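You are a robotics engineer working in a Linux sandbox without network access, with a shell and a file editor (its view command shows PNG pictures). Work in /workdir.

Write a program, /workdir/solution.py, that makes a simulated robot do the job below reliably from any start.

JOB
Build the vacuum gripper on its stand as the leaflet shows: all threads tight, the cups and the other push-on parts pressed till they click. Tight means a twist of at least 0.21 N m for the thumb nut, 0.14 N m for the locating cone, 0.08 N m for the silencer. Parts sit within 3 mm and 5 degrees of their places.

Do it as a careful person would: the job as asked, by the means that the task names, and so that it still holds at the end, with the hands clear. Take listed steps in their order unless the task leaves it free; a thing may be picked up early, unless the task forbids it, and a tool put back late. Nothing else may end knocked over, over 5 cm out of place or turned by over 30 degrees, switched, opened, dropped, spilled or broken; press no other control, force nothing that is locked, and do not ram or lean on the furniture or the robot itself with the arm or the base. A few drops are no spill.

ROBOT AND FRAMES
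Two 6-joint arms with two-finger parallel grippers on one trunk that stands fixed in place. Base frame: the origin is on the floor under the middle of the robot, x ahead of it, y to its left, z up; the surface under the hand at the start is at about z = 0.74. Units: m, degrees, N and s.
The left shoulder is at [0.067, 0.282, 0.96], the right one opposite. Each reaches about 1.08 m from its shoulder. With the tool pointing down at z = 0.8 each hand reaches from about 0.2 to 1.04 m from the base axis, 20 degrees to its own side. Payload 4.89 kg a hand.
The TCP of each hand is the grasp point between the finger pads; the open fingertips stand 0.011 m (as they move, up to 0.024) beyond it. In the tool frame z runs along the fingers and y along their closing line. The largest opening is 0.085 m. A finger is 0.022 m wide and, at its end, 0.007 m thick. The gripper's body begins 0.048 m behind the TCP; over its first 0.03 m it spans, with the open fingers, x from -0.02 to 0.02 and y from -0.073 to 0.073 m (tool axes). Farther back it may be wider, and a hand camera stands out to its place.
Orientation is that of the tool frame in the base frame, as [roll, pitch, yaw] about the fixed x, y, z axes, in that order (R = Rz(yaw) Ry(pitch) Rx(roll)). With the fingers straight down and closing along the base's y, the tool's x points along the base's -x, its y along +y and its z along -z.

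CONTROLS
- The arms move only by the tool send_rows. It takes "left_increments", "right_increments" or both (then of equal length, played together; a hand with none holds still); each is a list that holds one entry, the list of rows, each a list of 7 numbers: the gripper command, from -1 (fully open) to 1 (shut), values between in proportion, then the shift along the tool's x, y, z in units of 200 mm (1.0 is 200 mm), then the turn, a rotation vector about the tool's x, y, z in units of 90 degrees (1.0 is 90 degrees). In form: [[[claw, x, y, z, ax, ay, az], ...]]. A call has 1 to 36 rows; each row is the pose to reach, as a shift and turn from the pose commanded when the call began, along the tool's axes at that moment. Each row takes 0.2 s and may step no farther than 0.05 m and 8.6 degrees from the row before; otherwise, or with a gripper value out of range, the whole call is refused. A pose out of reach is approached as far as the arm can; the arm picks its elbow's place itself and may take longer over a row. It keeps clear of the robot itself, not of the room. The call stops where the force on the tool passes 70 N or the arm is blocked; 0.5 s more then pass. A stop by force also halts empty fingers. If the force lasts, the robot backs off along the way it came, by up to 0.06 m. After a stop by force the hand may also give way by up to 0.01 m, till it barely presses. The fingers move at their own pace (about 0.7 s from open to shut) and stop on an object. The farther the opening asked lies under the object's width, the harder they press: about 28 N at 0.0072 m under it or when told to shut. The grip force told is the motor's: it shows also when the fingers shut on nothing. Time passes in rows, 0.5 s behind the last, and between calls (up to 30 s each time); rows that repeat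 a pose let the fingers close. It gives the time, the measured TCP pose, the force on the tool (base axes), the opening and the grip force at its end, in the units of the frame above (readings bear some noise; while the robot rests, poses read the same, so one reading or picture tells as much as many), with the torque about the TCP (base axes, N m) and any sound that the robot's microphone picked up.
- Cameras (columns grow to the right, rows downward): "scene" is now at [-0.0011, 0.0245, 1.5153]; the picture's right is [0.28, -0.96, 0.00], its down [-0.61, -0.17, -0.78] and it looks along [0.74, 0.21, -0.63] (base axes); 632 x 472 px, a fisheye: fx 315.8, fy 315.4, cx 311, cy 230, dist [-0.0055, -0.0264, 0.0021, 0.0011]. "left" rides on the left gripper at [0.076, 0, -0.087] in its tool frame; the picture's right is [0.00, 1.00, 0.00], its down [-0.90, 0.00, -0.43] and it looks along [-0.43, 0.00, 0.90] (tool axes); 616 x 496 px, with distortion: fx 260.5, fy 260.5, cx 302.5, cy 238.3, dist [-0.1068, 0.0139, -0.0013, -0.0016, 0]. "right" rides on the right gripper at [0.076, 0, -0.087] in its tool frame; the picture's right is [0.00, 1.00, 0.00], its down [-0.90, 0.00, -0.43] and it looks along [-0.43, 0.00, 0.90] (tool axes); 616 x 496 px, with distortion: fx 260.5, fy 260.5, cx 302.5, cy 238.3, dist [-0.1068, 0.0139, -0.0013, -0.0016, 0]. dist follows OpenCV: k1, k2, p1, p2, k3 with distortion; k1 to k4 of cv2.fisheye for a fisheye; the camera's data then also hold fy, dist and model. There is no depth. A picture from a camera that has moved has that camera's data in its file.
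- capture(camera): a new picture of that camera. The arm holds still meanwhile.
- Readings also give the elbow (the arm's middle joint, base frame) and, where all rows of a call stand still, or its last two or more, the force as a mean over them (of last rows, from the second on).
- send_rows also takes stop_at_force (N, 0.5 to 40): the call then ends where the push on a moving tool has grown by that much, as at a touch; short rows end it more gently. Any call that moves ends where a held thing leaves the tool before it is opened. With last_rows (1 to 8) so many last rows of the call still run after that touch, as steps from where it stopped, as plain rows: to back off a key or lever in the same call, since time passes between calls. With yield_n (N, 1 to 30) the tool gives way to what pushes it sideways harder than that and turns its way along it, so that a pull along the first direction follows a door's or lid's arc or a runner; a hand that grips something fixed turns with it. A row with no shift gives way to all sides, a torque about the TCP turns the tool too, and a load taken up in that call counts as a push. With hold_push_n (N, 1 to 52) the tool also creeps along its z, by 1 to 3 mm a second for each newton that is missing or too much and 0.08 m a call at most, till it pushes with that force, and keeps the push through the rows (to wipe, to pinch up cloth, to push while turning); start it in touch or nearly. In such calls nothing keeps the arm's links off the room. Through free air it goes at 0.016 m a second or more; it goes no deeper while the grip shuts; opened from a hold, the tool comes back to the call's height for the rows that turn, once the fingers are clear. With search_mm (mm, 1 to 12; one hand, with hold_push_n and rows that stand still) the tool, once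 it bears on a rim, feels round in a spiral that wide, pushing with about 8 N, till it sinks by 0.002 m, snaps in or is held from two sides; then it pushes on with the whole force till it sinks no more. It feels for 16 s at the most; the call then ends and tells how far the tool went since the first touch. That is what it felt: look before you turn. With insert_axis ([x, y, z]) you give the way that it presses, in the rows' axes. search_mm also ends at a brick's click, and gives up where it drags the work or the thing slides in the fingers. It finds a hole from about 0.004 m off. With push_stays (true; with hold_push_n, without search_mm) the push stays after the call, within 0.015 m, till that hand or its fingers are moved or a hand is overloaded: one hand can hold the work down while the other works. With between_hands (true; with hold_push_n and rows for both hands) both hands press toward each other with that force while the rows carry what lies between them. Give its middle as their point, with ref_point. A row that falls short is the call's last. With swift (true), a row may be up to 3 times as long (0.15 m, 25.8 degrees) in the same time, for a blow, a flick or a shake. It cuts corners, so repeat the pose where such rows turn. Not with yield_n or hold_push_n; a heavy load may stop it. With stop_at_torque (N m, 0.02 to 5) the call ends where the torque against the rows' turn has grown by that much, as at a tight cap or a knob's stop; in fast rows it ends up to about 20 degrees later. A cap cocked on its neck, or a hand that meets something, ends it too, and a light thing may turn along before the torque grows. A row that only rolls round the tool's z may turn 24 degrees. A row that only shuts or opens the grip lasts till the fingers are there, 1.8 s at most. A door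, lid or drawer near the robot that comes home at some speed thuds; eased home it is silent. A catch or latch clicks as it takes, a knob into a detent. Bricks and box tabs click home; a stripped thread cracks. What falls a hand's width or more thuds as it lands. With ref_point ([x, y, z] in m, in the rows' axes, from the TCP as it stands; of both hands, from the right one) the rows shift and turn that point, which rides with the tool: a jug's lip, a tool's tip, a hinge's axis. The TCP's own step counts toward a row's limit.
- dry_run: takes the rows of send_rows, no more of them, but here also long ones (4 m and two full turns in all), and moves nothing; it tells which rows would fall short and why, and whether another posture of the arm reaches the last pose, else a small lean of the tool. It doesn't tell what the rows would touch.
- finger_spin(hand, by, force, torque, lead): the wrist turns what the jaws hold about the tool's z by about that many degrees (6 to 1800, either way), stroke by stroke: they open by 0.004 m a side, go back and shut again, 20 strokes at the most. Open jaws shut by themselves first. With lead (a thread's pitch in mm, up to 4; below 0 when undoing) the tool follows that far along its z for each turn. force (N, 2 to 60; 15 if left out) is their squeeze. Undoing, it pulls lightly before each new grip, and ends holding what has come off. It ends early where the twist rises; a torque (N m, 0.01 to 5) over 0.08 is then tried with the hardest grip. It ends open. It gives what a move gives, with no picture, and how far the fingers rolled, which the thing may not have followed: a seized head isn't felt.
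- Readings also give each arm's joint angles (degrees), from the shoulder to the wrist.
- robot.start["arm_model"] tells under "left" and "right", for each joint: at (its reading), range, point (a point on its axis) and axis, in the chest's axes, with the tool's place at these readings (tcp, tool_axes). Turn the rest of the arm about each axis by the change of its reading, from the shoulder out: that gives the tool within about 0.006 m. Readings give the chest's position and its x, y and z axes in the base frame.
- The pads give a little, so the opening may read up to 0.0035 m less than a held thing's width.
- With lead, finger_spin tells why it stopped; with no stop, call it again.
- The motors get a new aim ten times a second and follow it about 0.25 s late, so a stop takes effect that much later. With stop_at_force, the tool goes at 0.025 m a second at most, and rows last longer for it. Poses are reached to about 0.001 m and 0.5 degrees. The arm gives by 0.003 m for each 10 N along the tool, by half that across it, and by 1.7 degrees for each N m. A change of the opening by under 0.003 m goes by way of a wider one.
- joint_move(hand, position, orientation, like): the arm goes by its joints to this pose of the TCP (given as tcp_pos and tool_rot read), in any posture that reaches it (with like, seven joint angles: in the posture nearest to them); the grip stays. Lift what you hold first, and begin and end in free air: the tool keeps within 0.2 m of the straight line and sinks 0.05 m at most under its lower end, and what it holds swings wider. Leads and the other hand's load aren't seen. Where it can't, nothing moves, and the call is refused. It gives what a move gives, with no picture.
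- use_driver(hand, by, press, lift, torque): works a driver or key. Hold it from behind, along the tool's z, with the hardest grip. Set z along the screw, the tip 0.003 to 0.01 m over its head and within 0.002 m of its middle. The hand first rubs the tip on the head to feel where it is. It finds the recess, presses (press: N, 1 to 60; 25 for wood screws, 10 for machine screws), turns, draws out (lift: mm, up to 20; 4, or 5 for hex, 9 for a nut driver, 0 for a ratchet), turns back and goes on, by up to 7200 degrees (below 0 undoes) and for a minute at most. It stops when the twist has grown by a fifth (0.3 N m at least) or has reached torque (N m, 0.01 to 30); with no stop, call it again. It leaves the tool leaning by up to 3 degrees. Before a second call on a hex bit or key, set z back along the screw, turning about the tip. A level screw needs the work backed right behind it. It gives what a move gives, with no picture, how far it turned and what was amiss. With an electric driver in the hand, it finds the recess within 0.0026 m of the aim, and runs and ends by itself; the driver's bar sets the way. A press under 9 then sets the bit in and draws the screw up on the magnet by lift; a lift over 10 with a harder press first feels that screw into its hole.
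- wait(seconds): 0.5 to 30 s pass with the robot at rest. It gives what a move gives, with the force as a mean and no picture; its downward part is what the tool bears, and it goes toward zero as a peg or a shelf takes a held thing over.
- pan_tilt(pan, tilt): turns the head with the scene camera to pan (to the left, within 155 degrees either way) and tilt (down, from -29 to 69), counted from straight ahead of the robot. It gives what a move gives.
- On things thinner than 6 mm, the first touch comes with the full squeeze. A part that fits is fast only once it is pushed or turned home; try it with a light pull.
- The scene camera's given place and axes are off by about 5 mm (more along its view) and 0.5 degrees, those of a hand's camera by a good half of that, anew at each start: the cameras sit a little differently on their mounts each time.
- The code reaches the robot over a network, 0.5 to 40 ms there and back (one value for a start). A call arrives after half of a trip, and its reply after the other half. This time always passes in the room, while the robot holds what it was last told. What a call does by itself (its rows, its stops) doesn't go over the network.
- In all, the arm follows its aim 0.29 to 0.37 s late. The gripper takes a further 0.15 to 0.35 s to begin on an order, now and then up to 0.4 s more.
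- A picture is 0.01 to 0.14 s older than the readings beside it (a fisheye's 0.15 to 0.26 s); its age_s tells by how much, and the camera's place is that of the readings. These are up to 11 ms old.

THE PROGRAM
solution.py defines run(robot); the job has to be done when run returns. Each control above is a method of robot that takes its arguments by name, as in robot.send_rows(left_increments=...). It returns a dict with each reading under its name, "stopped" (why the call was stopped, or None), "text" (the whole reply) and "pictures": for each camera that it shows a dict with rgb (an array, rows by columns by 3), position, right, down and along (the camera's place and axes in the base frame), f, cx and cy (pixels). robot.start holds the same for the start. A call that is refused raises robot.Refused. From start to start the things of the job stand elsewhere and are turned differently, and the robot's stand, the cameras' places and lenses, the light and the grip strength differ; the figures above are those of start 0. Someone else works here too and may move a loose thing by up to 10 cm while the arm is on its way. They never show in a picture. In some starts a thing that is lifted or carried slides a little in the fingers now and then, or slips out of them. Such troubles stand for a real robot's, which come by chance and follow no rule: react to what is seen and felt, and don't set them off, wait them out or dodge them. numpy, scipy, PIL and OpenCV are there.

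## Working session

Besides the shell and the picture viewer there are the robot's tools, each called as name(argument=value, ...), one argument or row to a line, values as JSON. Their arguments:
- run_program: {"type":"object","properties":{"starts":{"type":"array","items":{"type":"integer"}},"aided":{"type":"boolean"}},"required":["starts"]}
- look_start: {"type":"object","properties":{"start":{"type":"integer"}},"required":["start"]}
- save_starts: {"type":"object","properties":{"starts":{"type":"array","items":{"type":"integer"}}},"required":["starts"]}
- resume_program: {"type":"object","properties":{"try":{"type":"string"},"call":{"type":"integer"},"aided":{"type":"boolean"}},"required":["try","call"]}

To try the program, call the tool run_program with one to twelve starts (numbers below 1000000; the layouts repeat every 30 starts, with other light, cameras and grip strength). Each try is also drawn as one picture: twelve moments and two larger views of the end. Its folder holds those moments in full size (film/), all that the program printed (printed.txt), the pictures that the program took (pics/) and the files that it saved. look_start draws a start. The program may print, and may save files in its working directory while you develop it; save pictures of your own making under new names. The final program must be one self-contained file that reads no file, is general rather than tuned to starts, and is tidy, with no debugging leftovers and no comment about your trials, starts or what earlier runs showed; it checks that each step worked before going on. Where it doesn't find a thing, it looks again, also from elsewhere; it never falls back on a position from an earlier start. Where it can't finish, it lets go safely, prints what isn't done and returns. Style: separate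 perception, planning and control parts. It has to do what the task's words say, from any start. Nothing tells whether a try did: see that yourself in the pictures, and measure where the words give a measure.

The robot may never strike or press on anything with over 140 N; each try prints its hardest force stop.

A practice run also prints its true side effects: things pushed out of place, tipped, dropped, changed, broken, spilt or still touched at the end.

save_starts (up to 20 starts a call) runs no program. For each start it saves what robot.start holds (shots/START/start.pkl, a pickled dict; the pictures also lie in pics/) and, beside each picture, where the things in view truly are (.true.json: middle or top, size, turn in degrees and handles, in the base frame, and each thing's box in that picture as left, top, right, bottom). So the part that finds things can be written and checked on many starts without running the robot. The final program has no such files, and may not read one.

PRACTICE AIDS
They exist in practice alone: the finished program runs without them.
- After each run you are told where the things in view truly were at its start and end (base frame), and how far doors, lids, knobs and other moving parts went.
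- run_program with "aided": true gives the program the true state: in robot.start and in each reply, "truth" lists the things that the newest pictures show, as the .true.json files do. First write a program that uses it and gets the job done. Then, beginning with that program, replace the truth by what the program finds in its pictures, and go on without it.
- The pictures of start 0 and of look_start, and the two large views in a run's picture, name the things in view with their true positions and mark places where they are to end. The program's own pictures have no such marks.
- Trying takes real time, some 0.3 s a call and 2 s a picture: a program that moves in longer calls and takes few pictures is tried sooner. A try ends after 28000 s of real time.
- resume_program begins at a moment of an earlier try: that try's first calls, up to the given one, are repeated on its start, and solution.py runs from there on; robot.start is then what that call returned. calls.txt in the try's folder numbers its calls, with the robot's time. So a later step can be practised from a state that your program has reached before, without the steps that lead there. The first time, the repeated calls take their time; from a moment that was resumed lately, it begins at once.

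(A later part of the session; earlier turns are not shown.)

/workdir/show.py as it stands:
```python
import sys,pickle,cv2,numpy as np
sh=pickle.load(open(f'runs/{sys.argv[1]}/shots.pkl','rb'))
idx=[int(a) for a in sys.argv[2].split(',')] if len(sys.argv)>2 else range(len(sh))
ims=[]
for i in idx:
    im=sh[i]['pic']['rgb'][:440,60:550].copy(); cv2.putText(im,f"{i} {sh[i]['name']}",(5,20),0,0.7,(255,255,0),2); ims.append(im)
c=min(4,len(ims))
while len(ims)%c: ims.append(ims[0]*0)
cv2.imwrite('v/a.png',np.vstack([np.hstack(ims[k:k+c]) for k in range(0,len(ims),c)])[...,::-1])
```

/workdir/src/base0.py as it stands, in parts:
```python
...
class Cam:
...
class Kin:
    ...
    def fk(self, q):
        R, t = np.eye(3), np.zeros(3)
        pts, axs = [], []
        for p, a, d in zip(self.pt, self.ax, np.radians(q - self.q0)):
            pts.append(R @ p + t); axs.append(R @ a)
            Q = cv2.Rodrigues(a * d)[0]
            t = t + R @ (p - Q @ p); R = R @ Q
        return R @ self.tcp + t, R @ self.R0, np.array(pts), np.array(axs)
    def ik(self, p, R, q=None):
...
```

```bash
cd /workdir; python3 show.py 015_start0; python3 -c "
import cv2; im=cv2.imread('v/a.png'); print(im.shape)"
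```

```text
(1760, 1960, 3)
```

View /workdir/v/a.png

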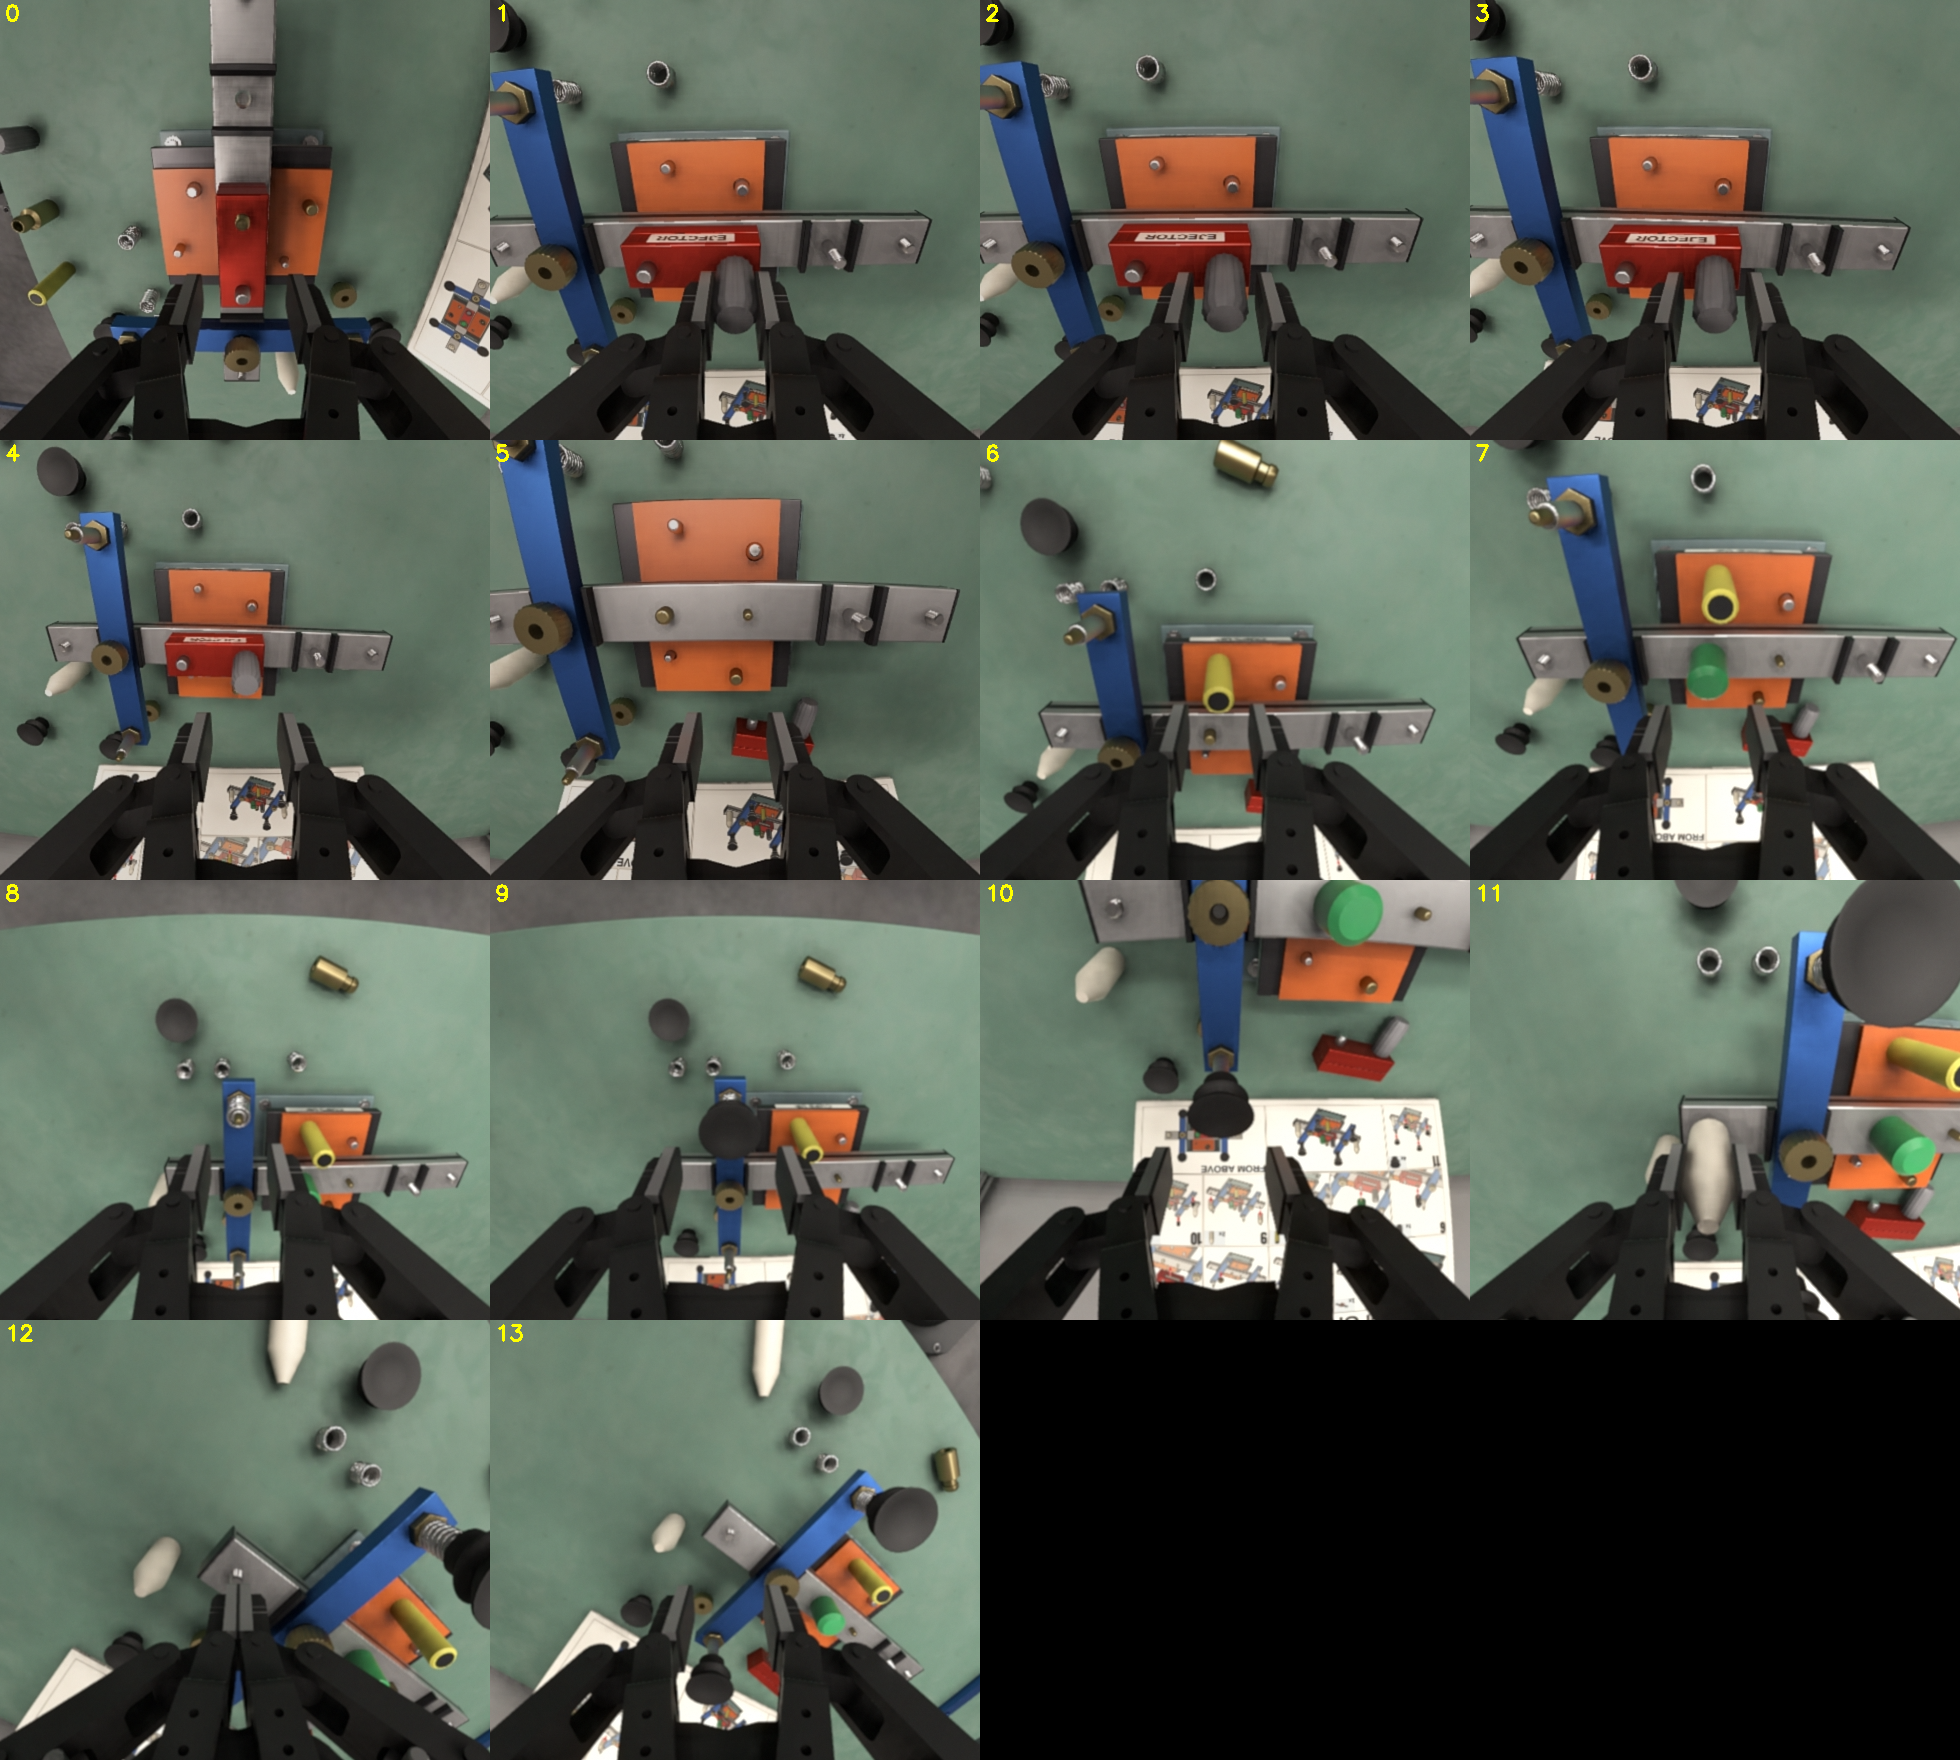

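```bash
cd /workdir
cat > solution.py <<'EOF'
import time, os
def run(robot):
    t = time.time()
    for i in range(3):
        robot.wait(seconds=20)
        print(os.getpid(), round(time.time(), 1), round(time.time() - t, 1))
    for i in range(3):
        robot.capture(camera='left'); print('pic', round(time.time() - t, 1))
    print(os.cpu_count())
EOF
```

```text
(no output)
```

run_program(
  starts=[0,1,2,3],
)

```text
start 0: the program ran to its end; ended at 62 s after 6 calls; force stops 0; side effects: none; picture: runs/016_start0/film.png
truly, at the start (base frame, m): gripper beam middle [0.886, 0.223, 0.766], turned 28.0 degrees; cross arm middle [0.819, 0.397, 0.766], turned -89.0 degrees; coil spring middle [0.754, -0.093, 0.752], turned -35.0 degrees; coil spring middle [0.746, 0.023, 0.752], turned 106.0 degrees; cross arm middle [0.88, 0.476, 0.766], turned 101.0 degrees; coil spring middle [0.753, -0.054, 0.752], turned -11.0 degrees; coil spring middle [0.809, -0.096, 0.752], turned 6.0 degrees; thumb nut middle [0.764, -0.37, 0.75], turned -78.0 degrees; locating cone middle [0.825, -0.391, 0.775], turned 2.0 degrees; bellows cup middle [1.022, -0.104, 0.755], turned 116.0 degrees; bellows cup middle [1.003, -0.225, 0.755], turned -47.0 degrees; thumb nut middle [0.966, -0.047, 0.75], turned -74.0 degrees; locating cone middle [0.908, -0.133, 0.775], turned 163.0 degrees; bellows cup middle [0.645, -0.359, 0.755], turned -123.0 degrees; bellows cup middle [0.704, -0.094, 0.755], turned 91.0 degrees; vacuum ejector middle [0.696, -0.247, 0.759], turned 118.0 degrees
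truly, at the end (base frame, m): gripper beam middle [0.886, 0.223, 0.766], turned 28.0 degrees; cross arm middle [0.819, 0.397, 0.766], turned -89.0 degrees; coil spring middle [0.754, -0.093, 0.752], turned -35.0 degrees; coil spring middle [0.746, 0.023, 0.752], turned 106.0 degrees; cross arm middle [0.88, 0.476, 0.766], turned 101.0 degrees; coil spring middle [0.753, -0.054, 0.752], turned -11.0 degrees; coil spring middle [0.809, -0.096, 0.752], turned 6.0 degrees; thumb nut middle [0.764, -0.37, 0.75], turned -78.0 degrees; locating cone middle [0.825, -0.391, 0.775], turned 2.0 degrees; bellows cup middle [1.022, -0.104, 0.755], turned 116.0 degrees; bellows cup middle [1.003, -0.225, 0.755], turned -47.0 degrees; thumb nut middle [0.966, -0.047, 0.75], turned -74.0 degrees; locating cone middle [0.908, -0.133, 0.775], turned 163.0 degrees; bellows cup middle [0.645, -0.359, 0.755], turned -123.0 degrees; bellows cup middle [0.704, -0.094, 0.755], turned 91.0 degrees; vacuum ejector middle [0.696, -0.247, 0.759], turned 118.0 degrees
2489 1797877136.2 7.5
2489 1797877148.1 19.3
2489 1797877157.3 28.6
pic 31.1
pic 32.4
pic 33.9
2

start 1: the program ran to its end; ended at 62 s after 6 calls; force stops 0; side effects: none; picture: runs/016_start1/film.png
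truly, at the start (base frame, m): gripper beam middle [0.865, 0.3, 0.766], turned -2.0 degrees; cross arm middle [0.989, 0.405, 0.766], turned -89.0 degrees; coil spring middle [0.732, 0.043, 0.752], turned 114.0 degrees; coil spring middle [0.849, 0.192, 0.752], turned -125.0 degrees; cross arm middle [0.826, 0.514, 0.766], turned 86.0 degrees; coil spring middle [0.961, 0.176, 0.752], turned 178.0 degrees; coil spring middle [0.749, -0.414, 0.752], turned -168.0 degrees; thumb nut middle [0.67, -0.357, 0.75], turned -6.0 degrees; locating cone middle [0.895, -0.347, 0.775], turned -74.0 degrees; bellows cup middle [0.888, -0.101, 0.755], turned -176.0 degrees; bellows cup middle [1.119, -0.35, 0.755], turned 112.0 degrees; thumb nut middle [0.85, -0.298, 0.75], turned 139.0 degrees; locating cone middle [0.727, -0.233, 0.775], turned -152.0 degrees; bellows cup middle [1.053, -0.23, 0.755], turned -167.0 degrees; bellows cup middle [0.814, -0.504, 0.755], turned 147.0 degrees; vacuum ejector middle [0.959, -0.519, 0.759], turned -65.0 degrees
truly, at the end (base frame, m): gripper beam middle [0.865, 0.3, 0.766], turned -2.0 degrees; cross arm middle [0.989, 0.405, 0.766], turned -89.0 degrees; coil spring middle [0.732, 0.043, 0.752], turned 114.0 degrees; coil spring middle [0.849, 0.192, 0.752], turned -125.0 degrees; cross arm middle [0.826, 0.514, 0.766], turned 86.0 degrees; coil spring middle [0.961, 0.176, 0.752], turned 178.0 degrees; coil spring middle [0.749, -0.414, 0.752], turned -168.0 degrees; thumb nut middle [0.67, -0.357, 0.75], turned -6.0 degrees; locating cone middle [0.895, -0.347, 0.775], turned -74.0 degrees; bellows cup middle [0.888, -0.101, 0.755], turned -176.0 degrees; bellows cup middle [1.119, -0.35, 0.755], turned 112.0 degrees; thumb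 nut middle [0.85, -0.298, 0.75], turned 139.0 degrees; locating cone middle [0.727, -0.233, 0.775], turned -152.0 degrees; bellows cup middle [1.053, -0.23, 0.755], turned -167.0 degrees; bellows cup middle [0.814, -0.504, 0.755], turned 147.0 degrees; vacuum ejector middle [0.959, -0.519, 0.759], turned -65.0 degrees
2513 1797877142.7 7.6
2513 1797877155.7 20.6
2513 1797877165.6 30.5
pic 33.6
pic 35.5
pic 37.0
2

start 2: the program ran to its end; ended at 62 s after 6 calls; force stops 0; side effects: none; picture: runs/016_start2/film.png
truly, at the start (base frame, m): gripper beam middle [0.853, 0.169, 0.766], turned -21.0 degrees; cross arm middle [0.755, 0.357, 0.766], turned 75.0 degrees; coil spring middle [0.656, 0.009, 0.752], turned 58.0 degrees; coil spring middle [0.703, -0.008, 0.752], turned -157.0 degrees; cross arm middle [0.767, 0.448, 0.766], turned 83.0 degrees; coil spring middle [0.65, -0.117, 0.752], turned -112.0 degrees; thumb nut middle [0.933, -0.382, 0.75], turned -29.0 degrees; locating cone middle [0.754, -0.519, 0.775], turned -121.0 degrees; bellows cup middle [0.731, -0.583, 0.755], turned -164.0 degrees; bellows cup middle [1.049, -0.347, 0.755], turned 118.0 degrees; locating cone middle [1.089, -0.451, 0.775], turned -98.0 degrees; bellows cup middle [0.808, -0.181, 0.755], turned -106.0 degrees; bellows cup middle [0.7, -0.107, 0.755], turned -164.0 degrees; vacuum ejector middle [0.853, -0.43, 0.759], turned -69.0 degrees; silencer middle [0.713, -0.321, 0.76], turned -164.0 degrees; vacuum filter middle [0.97, -0.557, 0.757], turned -71.0 degrees
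truly, at the end (base frame, m): gripper beam middle [0.853, 0.169, 0.766], turned -21.0 degrees; cross arm middle [0.755, 0.357, 0.766], turned 75.0 degrees; coil spring middle [0.656, 0.009, 0.752], turned 58.0 degrees; coil spring middle [0.703, -0.008, 0.752], turned -157.0 degrees; cross arm middle [0.767, 0.448, 0.766], turned 83.0 degrees; coil spring middle [0.65, -0.117, 0.752], turned -112.0 degrees; thumb nut middle [0.933, -0.382, 0.75], turned -29.0 degrees; locating cone middle [0.754, -0.519, 0.775], turned -121.0 degrees; bellows cup middle [0.731, -0.583, 0.755], turned -164.0 degrees; bellows cup middle [1.049, -0.347, 0.755], turned 118.0 degrees; locating cone middle [1.089, -0.451, 0.775], turned -98.0 degrees; bellows cup middle [0.808, -0.181, 0.755], turned -106.0 degrees; bellows cup middle [0.7, -0.107, 0.755], turned -164.0 degrees; vacuum ejector middle [0.853, -0.43, 0.759], turned -69.0 degrees; silencer middle [0.713, -0.321, 0.76], turned -164.0 degrees; vacuum filter middle [0.97, -0.557, 0.757], turned -71.0 degrees
2506 1797877142.6 8.2
2506 1797877155.6 21.2
2506 1797877166.2 31.7
pic 35.6
pic 36.9
pic 38.6
2

start 3: the program ran to its end; ended at 62 s after 6 calls; force stops 0; side effects: none; picture: runs/016_start3/film.png
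truly, at the start (base frame, m): gripper beam middle [0.82, 0.108, 0.766], turned 1.0 degrees; cross arm middle [0.901, 0.274, 0.766], turned 104.0 degrees; coil spring middle [0.719, 0.011, 0.752], turned 74.0 degrees; coil spring middle [0.811, -0.24, 0.752], turned -98.0 degrees; cross arm middle [0.887, 0.491, 0.766], turned -51.0 degrees; coil spring middle [0.701, -0.174, 0.752], turned -144.0 degrees; coil spring middle [0.845, -0.175, 0.752], turned 139.0 degrees; thumb nut middle [0.734, -0.094, 0.75], turned 93.0 degrees; locating cone middle [0.707, -0.602, 0.775], turned 127.0 degrees; bellows cup middle [0.857, -0.5, 0.755], turned -74.0 degrees; bellows cup middle [0.681, -0.285, 0.755], turned -169.0 degrees; thumb nut middle [0.857, -0.245, 0.75], turned -85.0 degrees; locating cone middle [0.765, -0.532, 0.775], turned -94.0 degrees; bellows cup middle [0.737, -0.369, 0.755], turned 32.0 degrees; bellows cup middle [0.681, -0.436, 0.755], turned -51.0 degrees; vacuum ejector middle [1.073, -0.541, 0.759], turned -151.0 degrees
truly, at the end (base frame, m): gripper beam middle [0.82, 0.108, 0.766], turned 1.0 degrees; cross arm middle [0.901, 0.274, 0.766], turned 104.0 degrees; coil spring middle [0.719, 0.011, 0.752], turned 74.0 degrees; coil spring middle [0.811, -0.24, 0.752], turned -98.0 degrees; cross arm middle [0.887, 0.491, 0.766], turned -51.0 degrees; coil spring middle [0.701, -0.174, 0.752], turned -144.0 degrees; coil spring middle [0.845, -0.175, 0.752], turned 139.0 degrees; thumb nut middle [0.734, -0.094, 0.75], turned 93.0 degrees; locating cone middle [0.707, -0.602, 0.775], turned 127.0 degrees; bellows cup middle [0.857, -0.5, 0.755], turned -74.0 degrees; bellows cup middle [0.681, -0.285, 0.755], turned -169.0 degrees; thumb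 nut middle [0.857, -0.245, 0.75], turned -85.0 degrees; locating cone middle [0.765, -0.532, 0.775], turned -94.0 degrees; bellows cup middle [0.737, -0.369, 0.755], turned 32.0 degrees; bellows cup middle [0.681, -0.436, 0.755], turned -51.0 degrees; vacuum ejector middle [1.073, -0.541, 0.759], turned -151.0 degrees
2497 1797877139.5 7.3
2497 1797877153.0 20.8
2497 1797877163.2 31.1
pic 35.5
pic 36.9
pic 38.6
2
```

```bash
cd /workdir; python3 -c "import torch" 2>&1 | tail -1; which gcc g++ cc
```

```text
ModuleNotFoundError: No module named 'torch'which: no gcc in (/usr/local/sbin:/usr/local/bin:/usr/sbin:/usr/bin:/sbin:/bin)
which: no g++ in (/usr/local/sbin:/usr/local/bin:/usr/sbin:/usr/bin:/sbin:/bin)
which: no cc in (/usr/local/sbin:/usr/local/bin:/usr/sbin:/usr/bin:/sbin:/bin)
```

View /workdir/v/bird0.png

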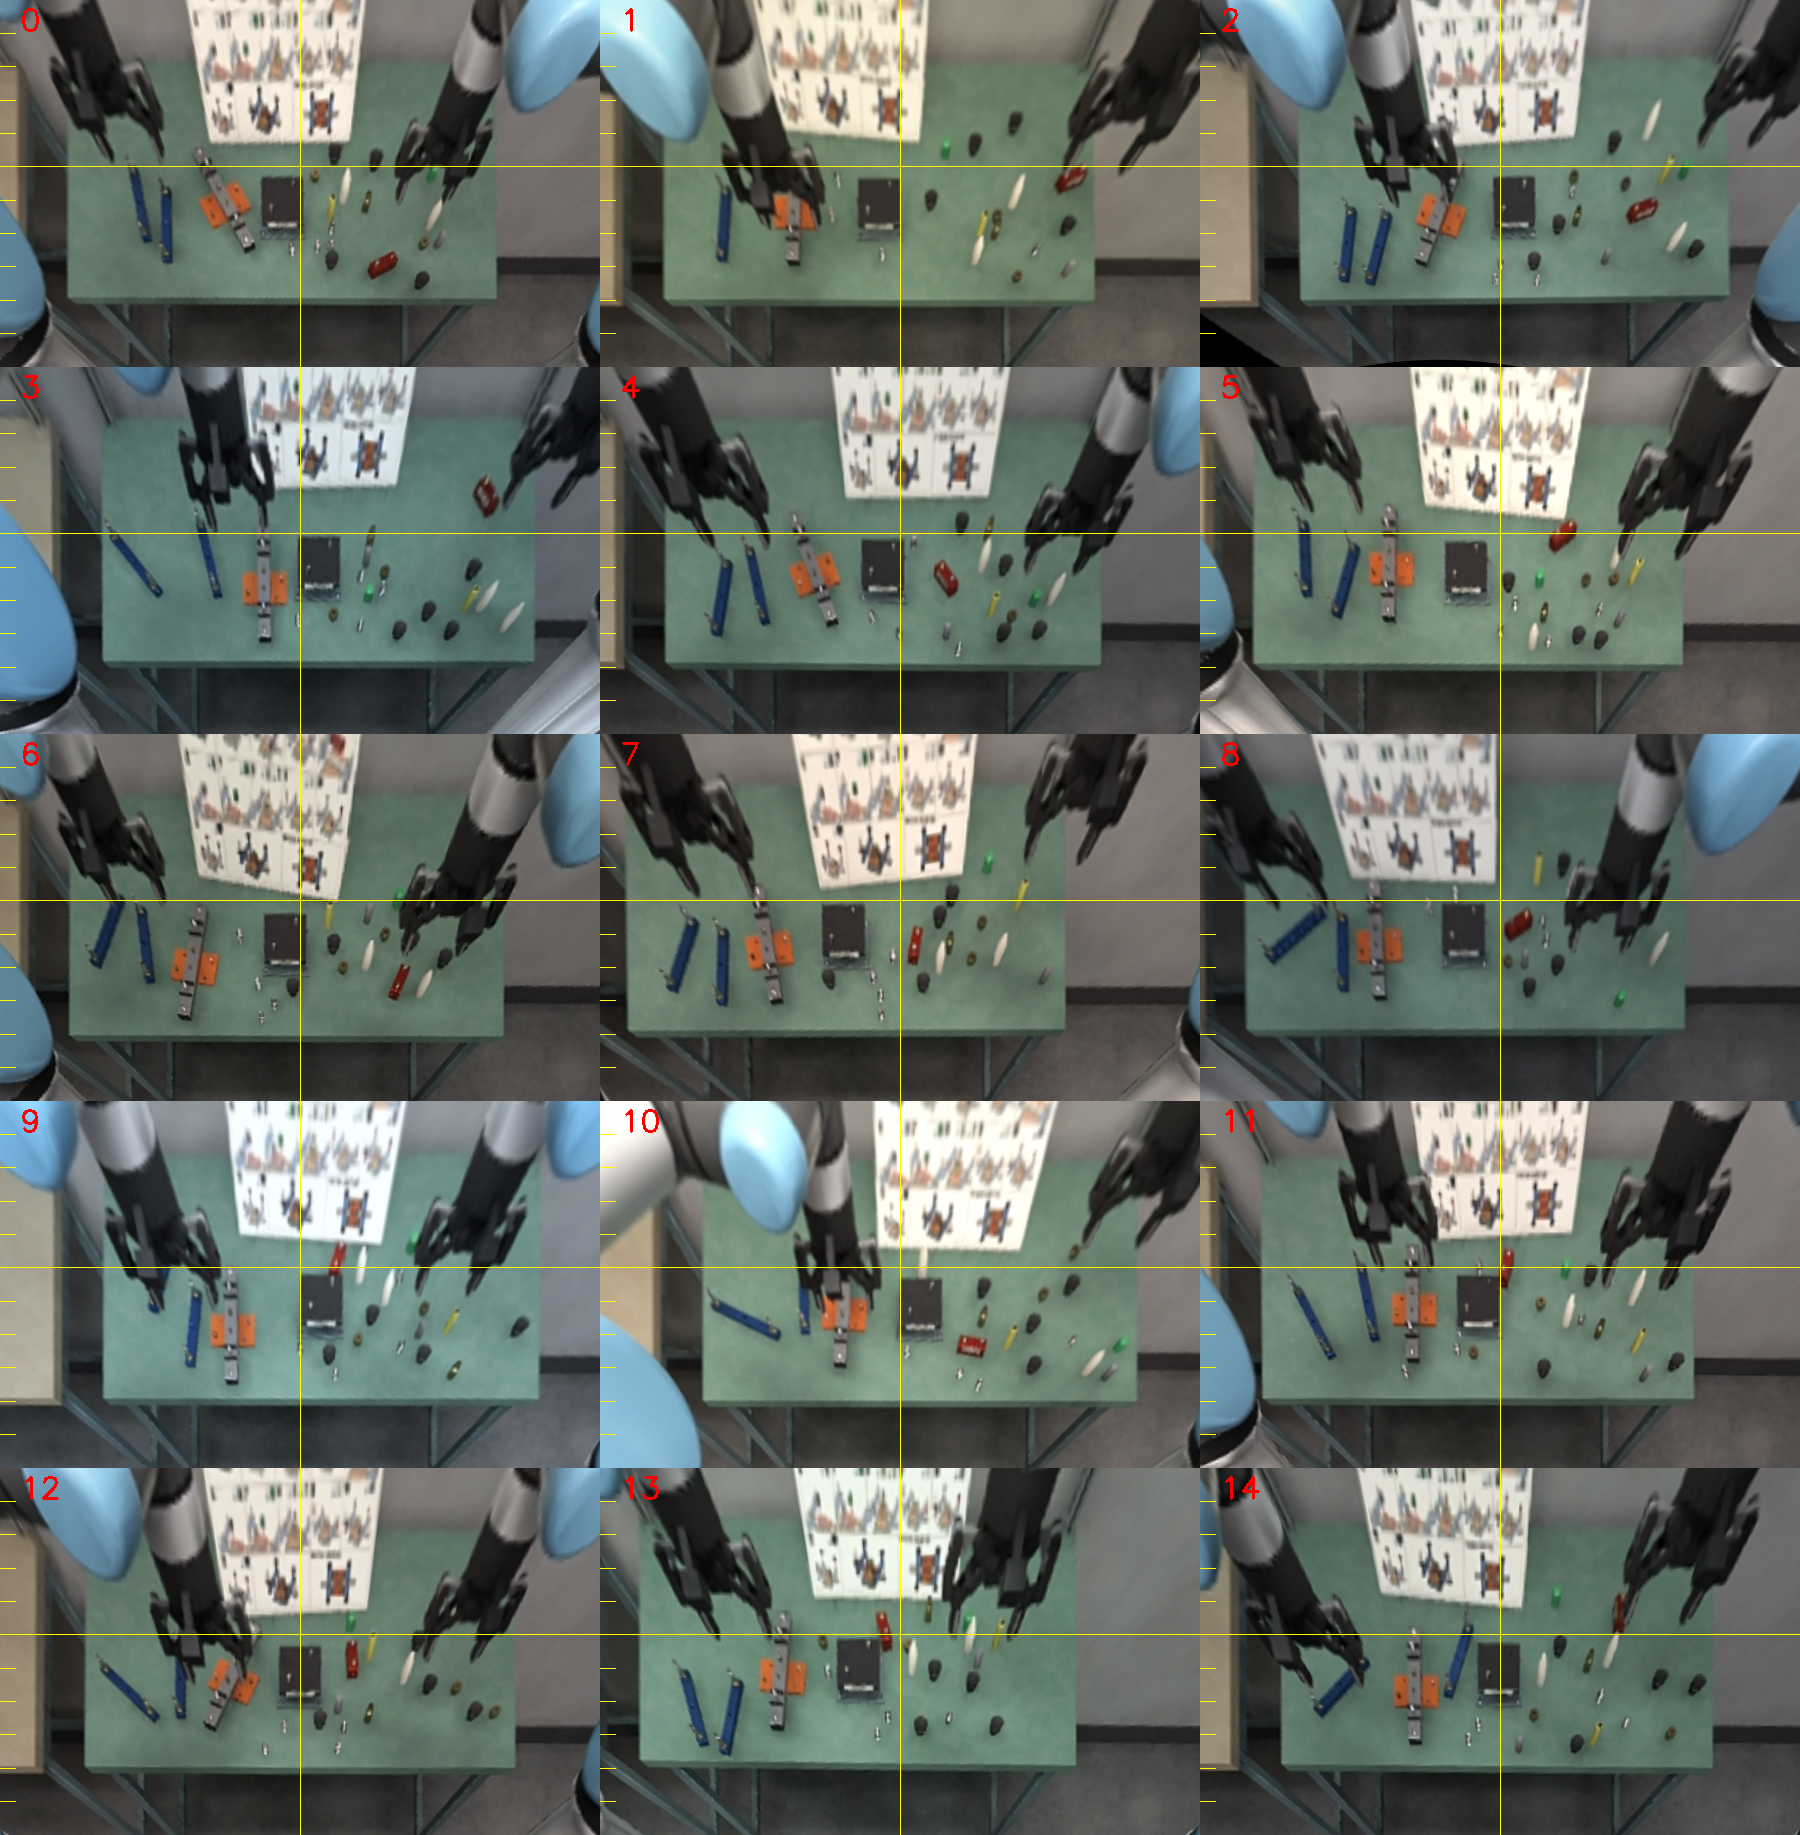

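```bash
cd /workdir; python3 -c "
import pickle,numpy as np
for s in (0,7):
    d=pickle.load(open(f'shots/{s}/start.pkl','rb'))
    print(d['chest position'],d['chest axes'],d['left_tcp_pos'],d['right_tcp_pos'],d['left_tool_rot'])
    for side in ('left','right'):
        m=d['arm_model'][side]
        for k,v in m.items(): print(side,k,np.round(np.array(v),4).tolist())
print({k:v for k,v in d['pictures']['left'].items() if k!='rgb'})
import json
for s in range(30):
    d=pickle.load(open(f'shots/{s}/start.pkl','rb')); print(s,d['left_tcp_pos'],d['right_tcp_pos'],d['left_tool_rot'][2],d['right_tool_rot'][2],end=' | ')
"; python3 -c "
import pickle;X=pickle.load(open('/workdir/dims.pkl','rb'));print({k:round(v,1) for k,v in X.items() if '_' in k})"
```

```text
[0.0001, -0.0001, 0.9601] [[1.0, 0.0, 0.0], [0.0, 1.0, 0.0], [0.0, 0.0, 1.0]] [0.6329, 0.3134, 1.0485] [0.607, -0.2395, 1.0072] [-180.0, 0.0, 180.0]
left at [-2.78, 11.49, 0.0, 91.18, 102.67, 89.98, -2.76]
left range [[-170.0, 170.0], [-95.0, 112.0], [0.0, 0.0], [2.0, 164.0], [-66.0, 273.0], [-170.0, 170.0], [-175.0, 175.0]]
left point [[0.06, 0.42, 0.0], [0.0667, 0.2822, 0.0], [0.0667, 0.2822, 0.0], [0.1449, 0.4171, 0.4165], [0.5269, 0.4356, 0.3305], [0.5331, 0.3088, 0.3305], [0.633, 0.3136, 0.2305]]
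left axis [[0.0, 0.0, -1.0], [-0.0484, 0.9988, 0.0], [0.0, 0.0, 0.0], [-0.0484, 0.9988, 0.0], [0.0484, -0.9988, 0.0], [0.9988, 0.0484, 0.0001], [-0.0002, 0.0003, 1.0]]
{'s_w': 59.9, 's_l': 65.9, 's_bl': 66.7, 's_top': 43.8, 's_t': 10.5, 's_bw': 68.8, 's_bt': 4.6, 's_px': 30.1, 's_py': 34.5, 's_r1': 4.6, 's_r2': 1.8, 's_ph': 15.4, 'b_pw': 45.1, 'b_pl': 65.0, 'b_pt': 5.6, 'b_l': 159.4, 'b_w': 17.5, 'b_top': 25.3, 'b_hx': 30.0, 'b_hy': 35.1, 'b_h1': 5.5, 'b_h2': 4.0, 'b_qx': 18.0, 'b_qy': 50.0, 'b_q1': 4.9, 'b_q2': 3.9, 'b_qh': 11.3, 'b_ex': 25.0, 'b_e1': 2.9, 'b_e2': 4.8, 'b_eh': 9.9, 'b_sx': 88.0, 'b_sr': 3.9, 'b_sh': 25.8, 'b_cx': 144.2, 'b_cr': 3.7, 'b_ch': 9.6, 'b_ri': 14.0, 'b_ro': 18.9, 'b_rh': 8.3, 'a_l': 107.8, 'a_w': 12.9, 'a_t': 13.3, 'a_h': 4.7, 'a_sx': 92.0, 'a_nh': 2.8, 'a_r': 5.4, 'a_sh': 42.7, 'a_tr': 3.1, 'a_th': 51.6, 'e_l': 39.6, 'e_w': 14.6, 'e_t': 26.7, 'e_x1': 25.0, 'e_x2': 25.3, 'e_r1': 2.9, 'e_r2': 4.7, 'e_h1': 9.9, 'e_h2': 10.1, 'cup_r0': 11.1, 'cup_z0': 5.6, 'cup_r1': 17.3, 'cup_z1': 15.2, 'cup_r2': 10.8, 'cup_z2': 24.6, 'cup_r3': 19.5, 'cup_h': 29.5, 'nut_r0': 9.1, 'nut_z0': 2.9, 'nut_r': 13.0, 'nut_h': 19.2, 'nut_b': 4.0, 'sil_r': 10.3, 'sil_z': 30.7, 'sil_r1': 8.0, 'sil_h': 39.3, 'cone_r': 11.9, 'cone_z': 49.7, 'cone_r1': 3.9, 'cone_h': 69.6, 'plug_r': 10.2, 'plug_z': 29.2, 'plug_r1': 6.5, 'plug_r2': 7.6, 'plug_h': 44.9, 'sen_r': 8.9, 'sen_h': 55.0, 'fil_r': 12.8, 'fil_z': 28.7, 'fil_r1': 9.0, 'fil_h': 33.0, 'spr_r': 7.5, 'spr_h': 21.1}Traceback (most recent call last):
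    return bound(*args, **kwds)
numpy._core._exceptions._UFuncOutputCastingError: Cannot cast ufunc 'multiply' output from dtype('float64') to dtype('bool') with casting rule 'same_kind'

During handling of the above exception, another exception occurred:

Traceback (most recent call last):
  File "<string>", line 8, in <module>
    for k,v in m.items(): print(side,k,np.round(np.array(v),4).tolist())
                                       ~~~~~~~~^^^^^^^^^^^^^^^
numpy._core._exceptions._UFuncOutputCastingError: Cannot cast ufunc 'multiply' output from dtype('float64') to dtype('bool') with casting rule 'same_kind'
```

```bash
cd /workdir; python3 -c "
import pickle,numpy as np
for s in (0,7):
    d=pickle.load(open(f'shots/{s}/start.pkl','rb'))
    for side in ('left','right'):
        m=d['arm_model'][side]
        for k,v in m.items():
            if s==0 and side=='right' or k=='point': print(side,k,v)
print({k:v for k,v in d['pictures']['left'].items() if k!='rgb'})
A=[]
for s in range(30):
    d=pickle.load(open(f'shots/{s}/start.pkl','rb')); A.append(d['left_tcp_pos']+d['right_tcp_pos']+d['left_tool_rot']+d['chest position']+d['chest axes'][0])
A=np.array(A); print(A.min(0),A.max(0))
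"
```

```text
left point [[0.06, 0.42, 0.0], [0.0667, 0.2822, 0.0], [0.0667, 0.2822, 0.0], [0.1449, 0.4171, 0.4165], [0.5269, 0.4356, 0.3305], [0.5331, 0.3088, 0.3305], [0.633, 0.3136, 0.2305]]
right at [4.82, 12.1, 0.0, 96.72, 108.81, 90.0, 4.82]
right range [[-170.0, 170.0], [-95.0, 112.0], [0.0, 0.0], [2.0, 164.0], [-66.0, 273.0], [-170.0, 170.0], [-175.0, 175.0]]
right point [[0.06, -0.42, 0.0], [0.0484, -0.2825, 0.0], [0.0484, -0.2825, 0.0], [0.1482, -0.4055, 0.4156], [0.5179, -0.3743, 0.2892], [0.5072, -0.2478, 0.2892], [0.6069, -0.2394, 0.1892]]
right axis [[0.0, 0.0, 1.0], [-0.0841, 0.9965, 0.0], [0.0, 0.0, 0.0], [-0.0841, 0.9965, 0.0], [0.0841, -0.9965, 0.0], [-0.9965, -0.0841, -0.0001], [0.0001, 0.0, -1.0]]
right slides [False, False, False, False, False, False, False]
right tcp [0.6069, -0.2394, 0.0471]
right tool_axes [[-1.0, 0.0, -0.0001], [0.0, 1.0, 0.0], [0.0001, 0.0, -1.0]]
left point [[0.06, 0.42, 0.0], [0.0615, 0.282, 0.0], [0.0615, 0.282, 0.0], [0.0855, 0.4133, 0.4242], [0.4729, 0.4174, 0.3643], [0.4742, 0.2904, 0.3643], [0.5742, 0.2914, 0.2643]]
right point [[0.06, -0.42, 0.0], [0.0568, -0.282, 0.0], [0.0568, -0.282, 0.0], [0.18, -0.4102, 0.4077], [0.5659, -0.4011, 0.3395], [0.5629, -0.2742, 0.3395], [0.6629, -0.2718, 0.2395]]
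{'position': array([0.4975, 0.2921, 1.1697]), 'right': array([ 1.0e-04,  1.0e+00, -2.1e-03]), 'down': array([9.025e-01, 7.000e-04, 4.306e-01]), 'along': array([ 0.4306, -0.0019, -0.9025]), 'f': 260.5, 'cx': 302.5, 'cy': 238.3, 'fy': 260.5, 'dist': array([-0.1068,  0.0139, -0.0013, -0.0016,  0.    ]), 'model': 'radial', 'age_s': 0.094}
[ 5.1810e-01  1.1430e-01  1.0061e+00  4.9500e-01 -4.3800e-01  1.0072e+00
 -1.8000e+02  0.0000e+00 -1.8000e+02 -2.0000e-04 -2.0000e-04  9.5980e-01
  1.0000e+00  0.0000e+00  0.0000e+00] [ 6.8540e-01  3.9130e-01  1.0978e+00  6.8130e-01 -1.2070e-01  1.1072e+00
  1.8000e+02  0.0000e+00  1.8000e+02  2.0000e-04  2.0000e-04  9.6020e-01
  1.0000e+00  4.0000e-04  0.0000e+00]
```

```bash
mkdir -p /workdir/p /workdir/old; cd /workdir; mv t[1-8].py old/; cat > p/a_geometry.py <<'EOF'
"""Builds the vacuum gripper on its stand, step by step as the leaflet shows.

Parts of this file: geometry, the kit, perception, planning, control, the job.
Lengths are in metres (the kit's drawings in millimetres), angles in degrees.
"""
import itertools
import math
from dataclasses import dataclass, field

import cv2
import numpy as np
from scipy import ndimage
from scipy.spatial.transform import Rotation

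# ======================================================================================
# Geometry
# ======================================================================================

MM = 0.001
TABLE = 0.74
UP = np.array([0.0, 0.0, 1.0])


def frame(place=(0, 0, 0), turn=(0, 0, 0)):
    """A 4 x 4 pose from a place and a rotation vector."""
    pose = np.eye(4)
    pose[:3, :3] = cv2.Rodrigues(np.radians(np.array(turn, float)))[0]
    pose[:3, 3] = place
    return pose


def inverse(pose):
    return np.linalg.inv(pose)


def apply(pose, points):
    return np.asarray(points) @ pose[:3, :3].T + pose[:3, 3]


def shifted(pose, by):
    return frame(by) @ pose


def raised(pose, by):
    return shifted(pose, by * UP)


def turn_of(pose):
    """The rotation vector of a pose."""
    return Rotation.from_matrix(pose[:3, :3]).as_rotvec(degrees=True)


def wrap(angle):
    return (angle + 180) % 360 - 180


def heading(vector):
    return math.degrees(math.atan2(vector[1], vector[0]))


def distance(a, b):
    """Level distance between two poses."""
    return math.hypot(a[0, 3] - b[0, 3], a[1, 3] - b[1, 3])


def tool_pose(place, yaw, pitch=0.0):
    """The tool with a level closing line. At yaw 0 the camera is on the robot's side;
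    a positive pitch points the fingers away from the camera's side."""
    return frame(place, (0, 0, yaw)) @ frame(turn=(0, 180 - pitch, 0))


def yaw_pitch(tool):
    yaw = heading(tool[:3, 1]) - 90
    ahead = tool[0, 2] * math.cos(math.radians(yaw)) + tool[1, 2] * math.sin(math.radians(yaw))
    return wrap(yaw), math.degrees(math.atan2(ahead, -tool[2, 2]))


def fingertip(gap):
    """How far the fingertips stand beyond the TCP at this opening."""
    return math.sqrt(0.0571 ** 2 - (gap / 2 - 0.0054) ** 2) - 0.0324


class Arm:
    """Closed-form reach of one arm, from the model that the robot gives."""

    ROLL_LIMIT = 168

    def __init__(self, start, side):
        model = start["arm_model"][side]
        points = np.array(model["point"]) + start["chest position"]
        across = np.array(model["axis"][1])
        tcp = np.array(model["tcp"]) + start["chest position"]

        def in_plane(a, b):
            return float(np.linalg.norm(np.cross(points[a] - points[b], across)))

        self.base = points[0]
        self.offset = float((points[6] - points[0]) @ across)
        self.upper, self.fore, self.wrist = in_plane(3, 1), in_plane(4, 3), in_plane(6, 5)
        self.hand = float(np.linalg.norm(tcp - points[6]) + 0.1)

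    def _wrist(self, tool):
        """Azimuth of the arm's plane, its normal, the wrist's centre and the wrist's link."""
        centre = tool[:3, 3] - self.hand * tool[:3, 2]
        out = centre - self.base
        azimuth = heading(out) - math.degrees(math.asin(np.clip(self.offset / math.hypot(out[0], out[1]), -1, 1)))
        normal = np.array([-math.sin(math.radians(azimuth)), math.cos(math.radians(azimuth)), 0.0])
        link = np.cross(tool[:3, 2], normal)
        return azimuth, normal, centre, link / np.linalg.norm(link)

    def azimuth(self, tool):
        return self._wrist(tool)[0]

    def slack(self, tool):
        """By how much the arm could stretch farther."""
        _, normal, centre, link = self._wrist(tool)
        span = centre - self.wrist * link - self.offset * normal - self.base
        return self.upper + self.fore - float(np.linalg.norm(span))

    def roll(self, tool):
        """The last joint's angle, counted like a yaw."""
        link = self._wrist(tool)[3]
        return math.degrees(math.atan2(-link @ tool[:3, 1], -link @ tool[:3, 0]))

    def reaches(self, tool, slack=0.008):
        return self.slack(tool) >= slack and abs(self.roll(tool)) <= self.ROLL_LIMIT

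    def drawn_in(self, tool, slack=0.008):
        """The pose, moved toward the arm's base as far as needed to reach it."""
        for _ in range(6):
            lack = slack - self.slack(tool)
            if lack <= 1e-4:
                break
            inward = (self.base - tool[:3, 3]) * (1, 1, 0)
            tool = shifted(tool, inward * lack / np.linalg.norm(inward))
        return tool

    def spine(self, tool):
        """Points along the middle of the forearm and the wrist."""
        _, normal, centre, link = self._wrist(tool)
        bend = centre - self.wrist * link
        end = bend - self.offset * normal
        length = min(float(np.linalg.norm(end - self.base)), self.upper + self.fore)
        along = (end - self.base) / np.linalg.norm(end - self.base)
        foot = (self.upper ** 2 - self.fore ** 2 + length ** 2) / (2 * length)
        elbow = self.base + foot * along + math.sqrt(max(self.upper ** 2 - foot ** 2, 0)) * np.cross(along, normal)
        corners = [elbow, (elbow + end) / 2, end, bend, bend - 0.03 * link, centre, centre + 0.08 * tool[:3, 2]]
        return np.vstack([np.linspace(a, b, 4) for a, b in zip(corners, corners[1:])])

EOF
cat > t9.py <<'EOF'
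import pickle,sys
exec(open('p/a_geometry.py').read())
sys.path.insert(0,'src'); import base0
d=pickle.load(open('shots/0/start.pkl','rb'))
for side in ('left','right'):
    A=Arm(d,side); print(vars(A)); K=base0.Kin(d,side)
    rng=np.random.default_rng(0)
    for i in range(6):
        T=tool_pose([rng.uniform(.6,.85),rng.uniform(0,.4)*(1 if side=='left' else -1),.8],rng.uniform(-90,90),rng.uniform(-30,40))
        q,ok=K.ik(T[:3,3],T[:3,:3]); _,_,pts,_=K.fk(q)
        print(ok,np.round(yaw_pitch(T),1),q.round(1),'roll',round(A.roll(T),1),'az',round(A.azimuth(T),1),'slack',round(A.slack(T),3),round(.817-np.sqrt(.425**2+.392**2+2*.425*.392*np.cos(np.radians(q[2]))),3),(A.spine(T)[0]-pts[2]).round(3))
sh=pickle.load(open('runs/006_start0/shots.pkl','rb'))
for side in ('left','right'):
    E=[];P=[]
    for s in sh:
        if s['side']==side:
            c=base0.Cam(s['pic']); E.append(Rotation.from_matrix(s['R'].T@c.R).as_rotvec(degrees=True)); P.append(s['R'].T@(c.p-s['p']))
    Rm=Rotation.from_rotvec(E,degrees=True); m=Rm.mean(); print(m.as_matrix().round(4),(m.inv()*Rm).as_rotvec(degrees=True).std(0),np.mean(P,0),np.std(P,0))
EOF
python3 t9.py
```

```text
{'base': array([0.0601, 0.4199, 0.9601]), 'offset': -0.13400552, 'upper': 0.42500079169985355, 'fore': 0.39198679160527844, 'wrist': 0.14142817312952047, 'hand': 0.24200003521126315}
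True [-82.6 -28.8] [ 21.7  58.2  53.7  96.9 115.  -57.6] roll -57.6 az -21.7 slack 0.126 0.088 [-0.023  0.017  0.039]
True [19.2 21.1] [ -4.4  42.5  93.6 156.5  95.3  13.8] roll 13.8 az 4.4 slack 0.297 0.257 [-0.012  0.006  0.01 ]
True [ 56.9 -29.8] [-14.6  46.   75.7  98.7  70.5  38.2] roll 38.2 az 14.6 slack 0.207 0.172 [-0.031 -0.001  0.028]
True [ 41.3 -17.7] [15.1 67.2 34.1 91.3 75.3 55.2] roll 55.2 az -15.1 slack 0.075 0.036 [-0.025  0.014  0.055]
True [-36.1  -0.4] [  5.3  50.6  68.  118.2  90.2 -30.8] roll -30.8 az -5.3 slack 0.18 0.139 [-0.024  0.009  0.028]
True [30.7 15.3] [ 27.1  36.3 100.  144.6 102.9  56.9] roll 56.9 az -27.1 slack 0.332 0.291 [-0.014  0.015  0.013]
{'base': array([ 0.0601, -0.4201,  0.9601]), 'offset': 0.13397361, 'upper': 0.42506235115564117, 'fore': 0.39197137349354805, 'wrist': 0.14146502007598938, 'hand': 0.24210000000000012}
True [-82.6 -28.8] [  4.9  47.5  79.  125.1  61.2  87.2] roll -87.2 az 5.0 slack 0.227 0.186 [-0.023 -0.009  0.024]
True [19.2 21.1] [ -9.4  41.7  94.7 155.   80.1 -27. ] roll 27.0 az -9.4 slack 0.303 0.263 [-0.013 -0.005  0.01 ]
True [ 56.9 -29.8] [  1.   47.8  73.8 103.7 114.3 -52. ] roll 52.0 az 1.0 slack 0.201 0.163 [-0.029 -0.008  0.029]
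False [ 41.3 -17.7] [ 21.   88.4   2.   60.   96.  -19.5] roll 19.4 az 21.1 slack 0.026 0.0 [-0.026 -0.017  0.146]
True [-36.1  -0.4] [  5.1  50.5  68.1 118.3  89.7  41.2] roll -41.2 az 5.1 slack 0.181 0.14 [-0.024 -0.009  0.028]
True [30.7 15.3] [ 21.5  34.1 106.9 156.1  87.6  -8.9] roll 8.9 az 21.5 slack 0.371 0.33 [-0.01  -0.012  0.009]
[[-2.000e-04 -9.027e-01 -4.304e-01]
 [ 1.000e+00 -1.000e-04 -2.000e-04]
 [ 2.000e-04 -4.304e-01  9.027e-01]] [0.04836189 0.03935622 0.03410772] [ 7.64324959e-02  8.85130721e-05 -8.75451474e-02] [0.00060704 0.00082731 0.00023932]
[[-4.000e-04 -9.029e-01 -4.298e-01]
 [ 1.000e+00 -2.000e-04 -3.000e-04]
 [ 2.000e-04 -4.298e-01  9.029e-01]] [0.03764173 0.04010719 0.02868769] [ 7.72071364e-02  9.03031070e-05 -8.70896466e-02] [0.00065099 0.000697   0.00055293]
```

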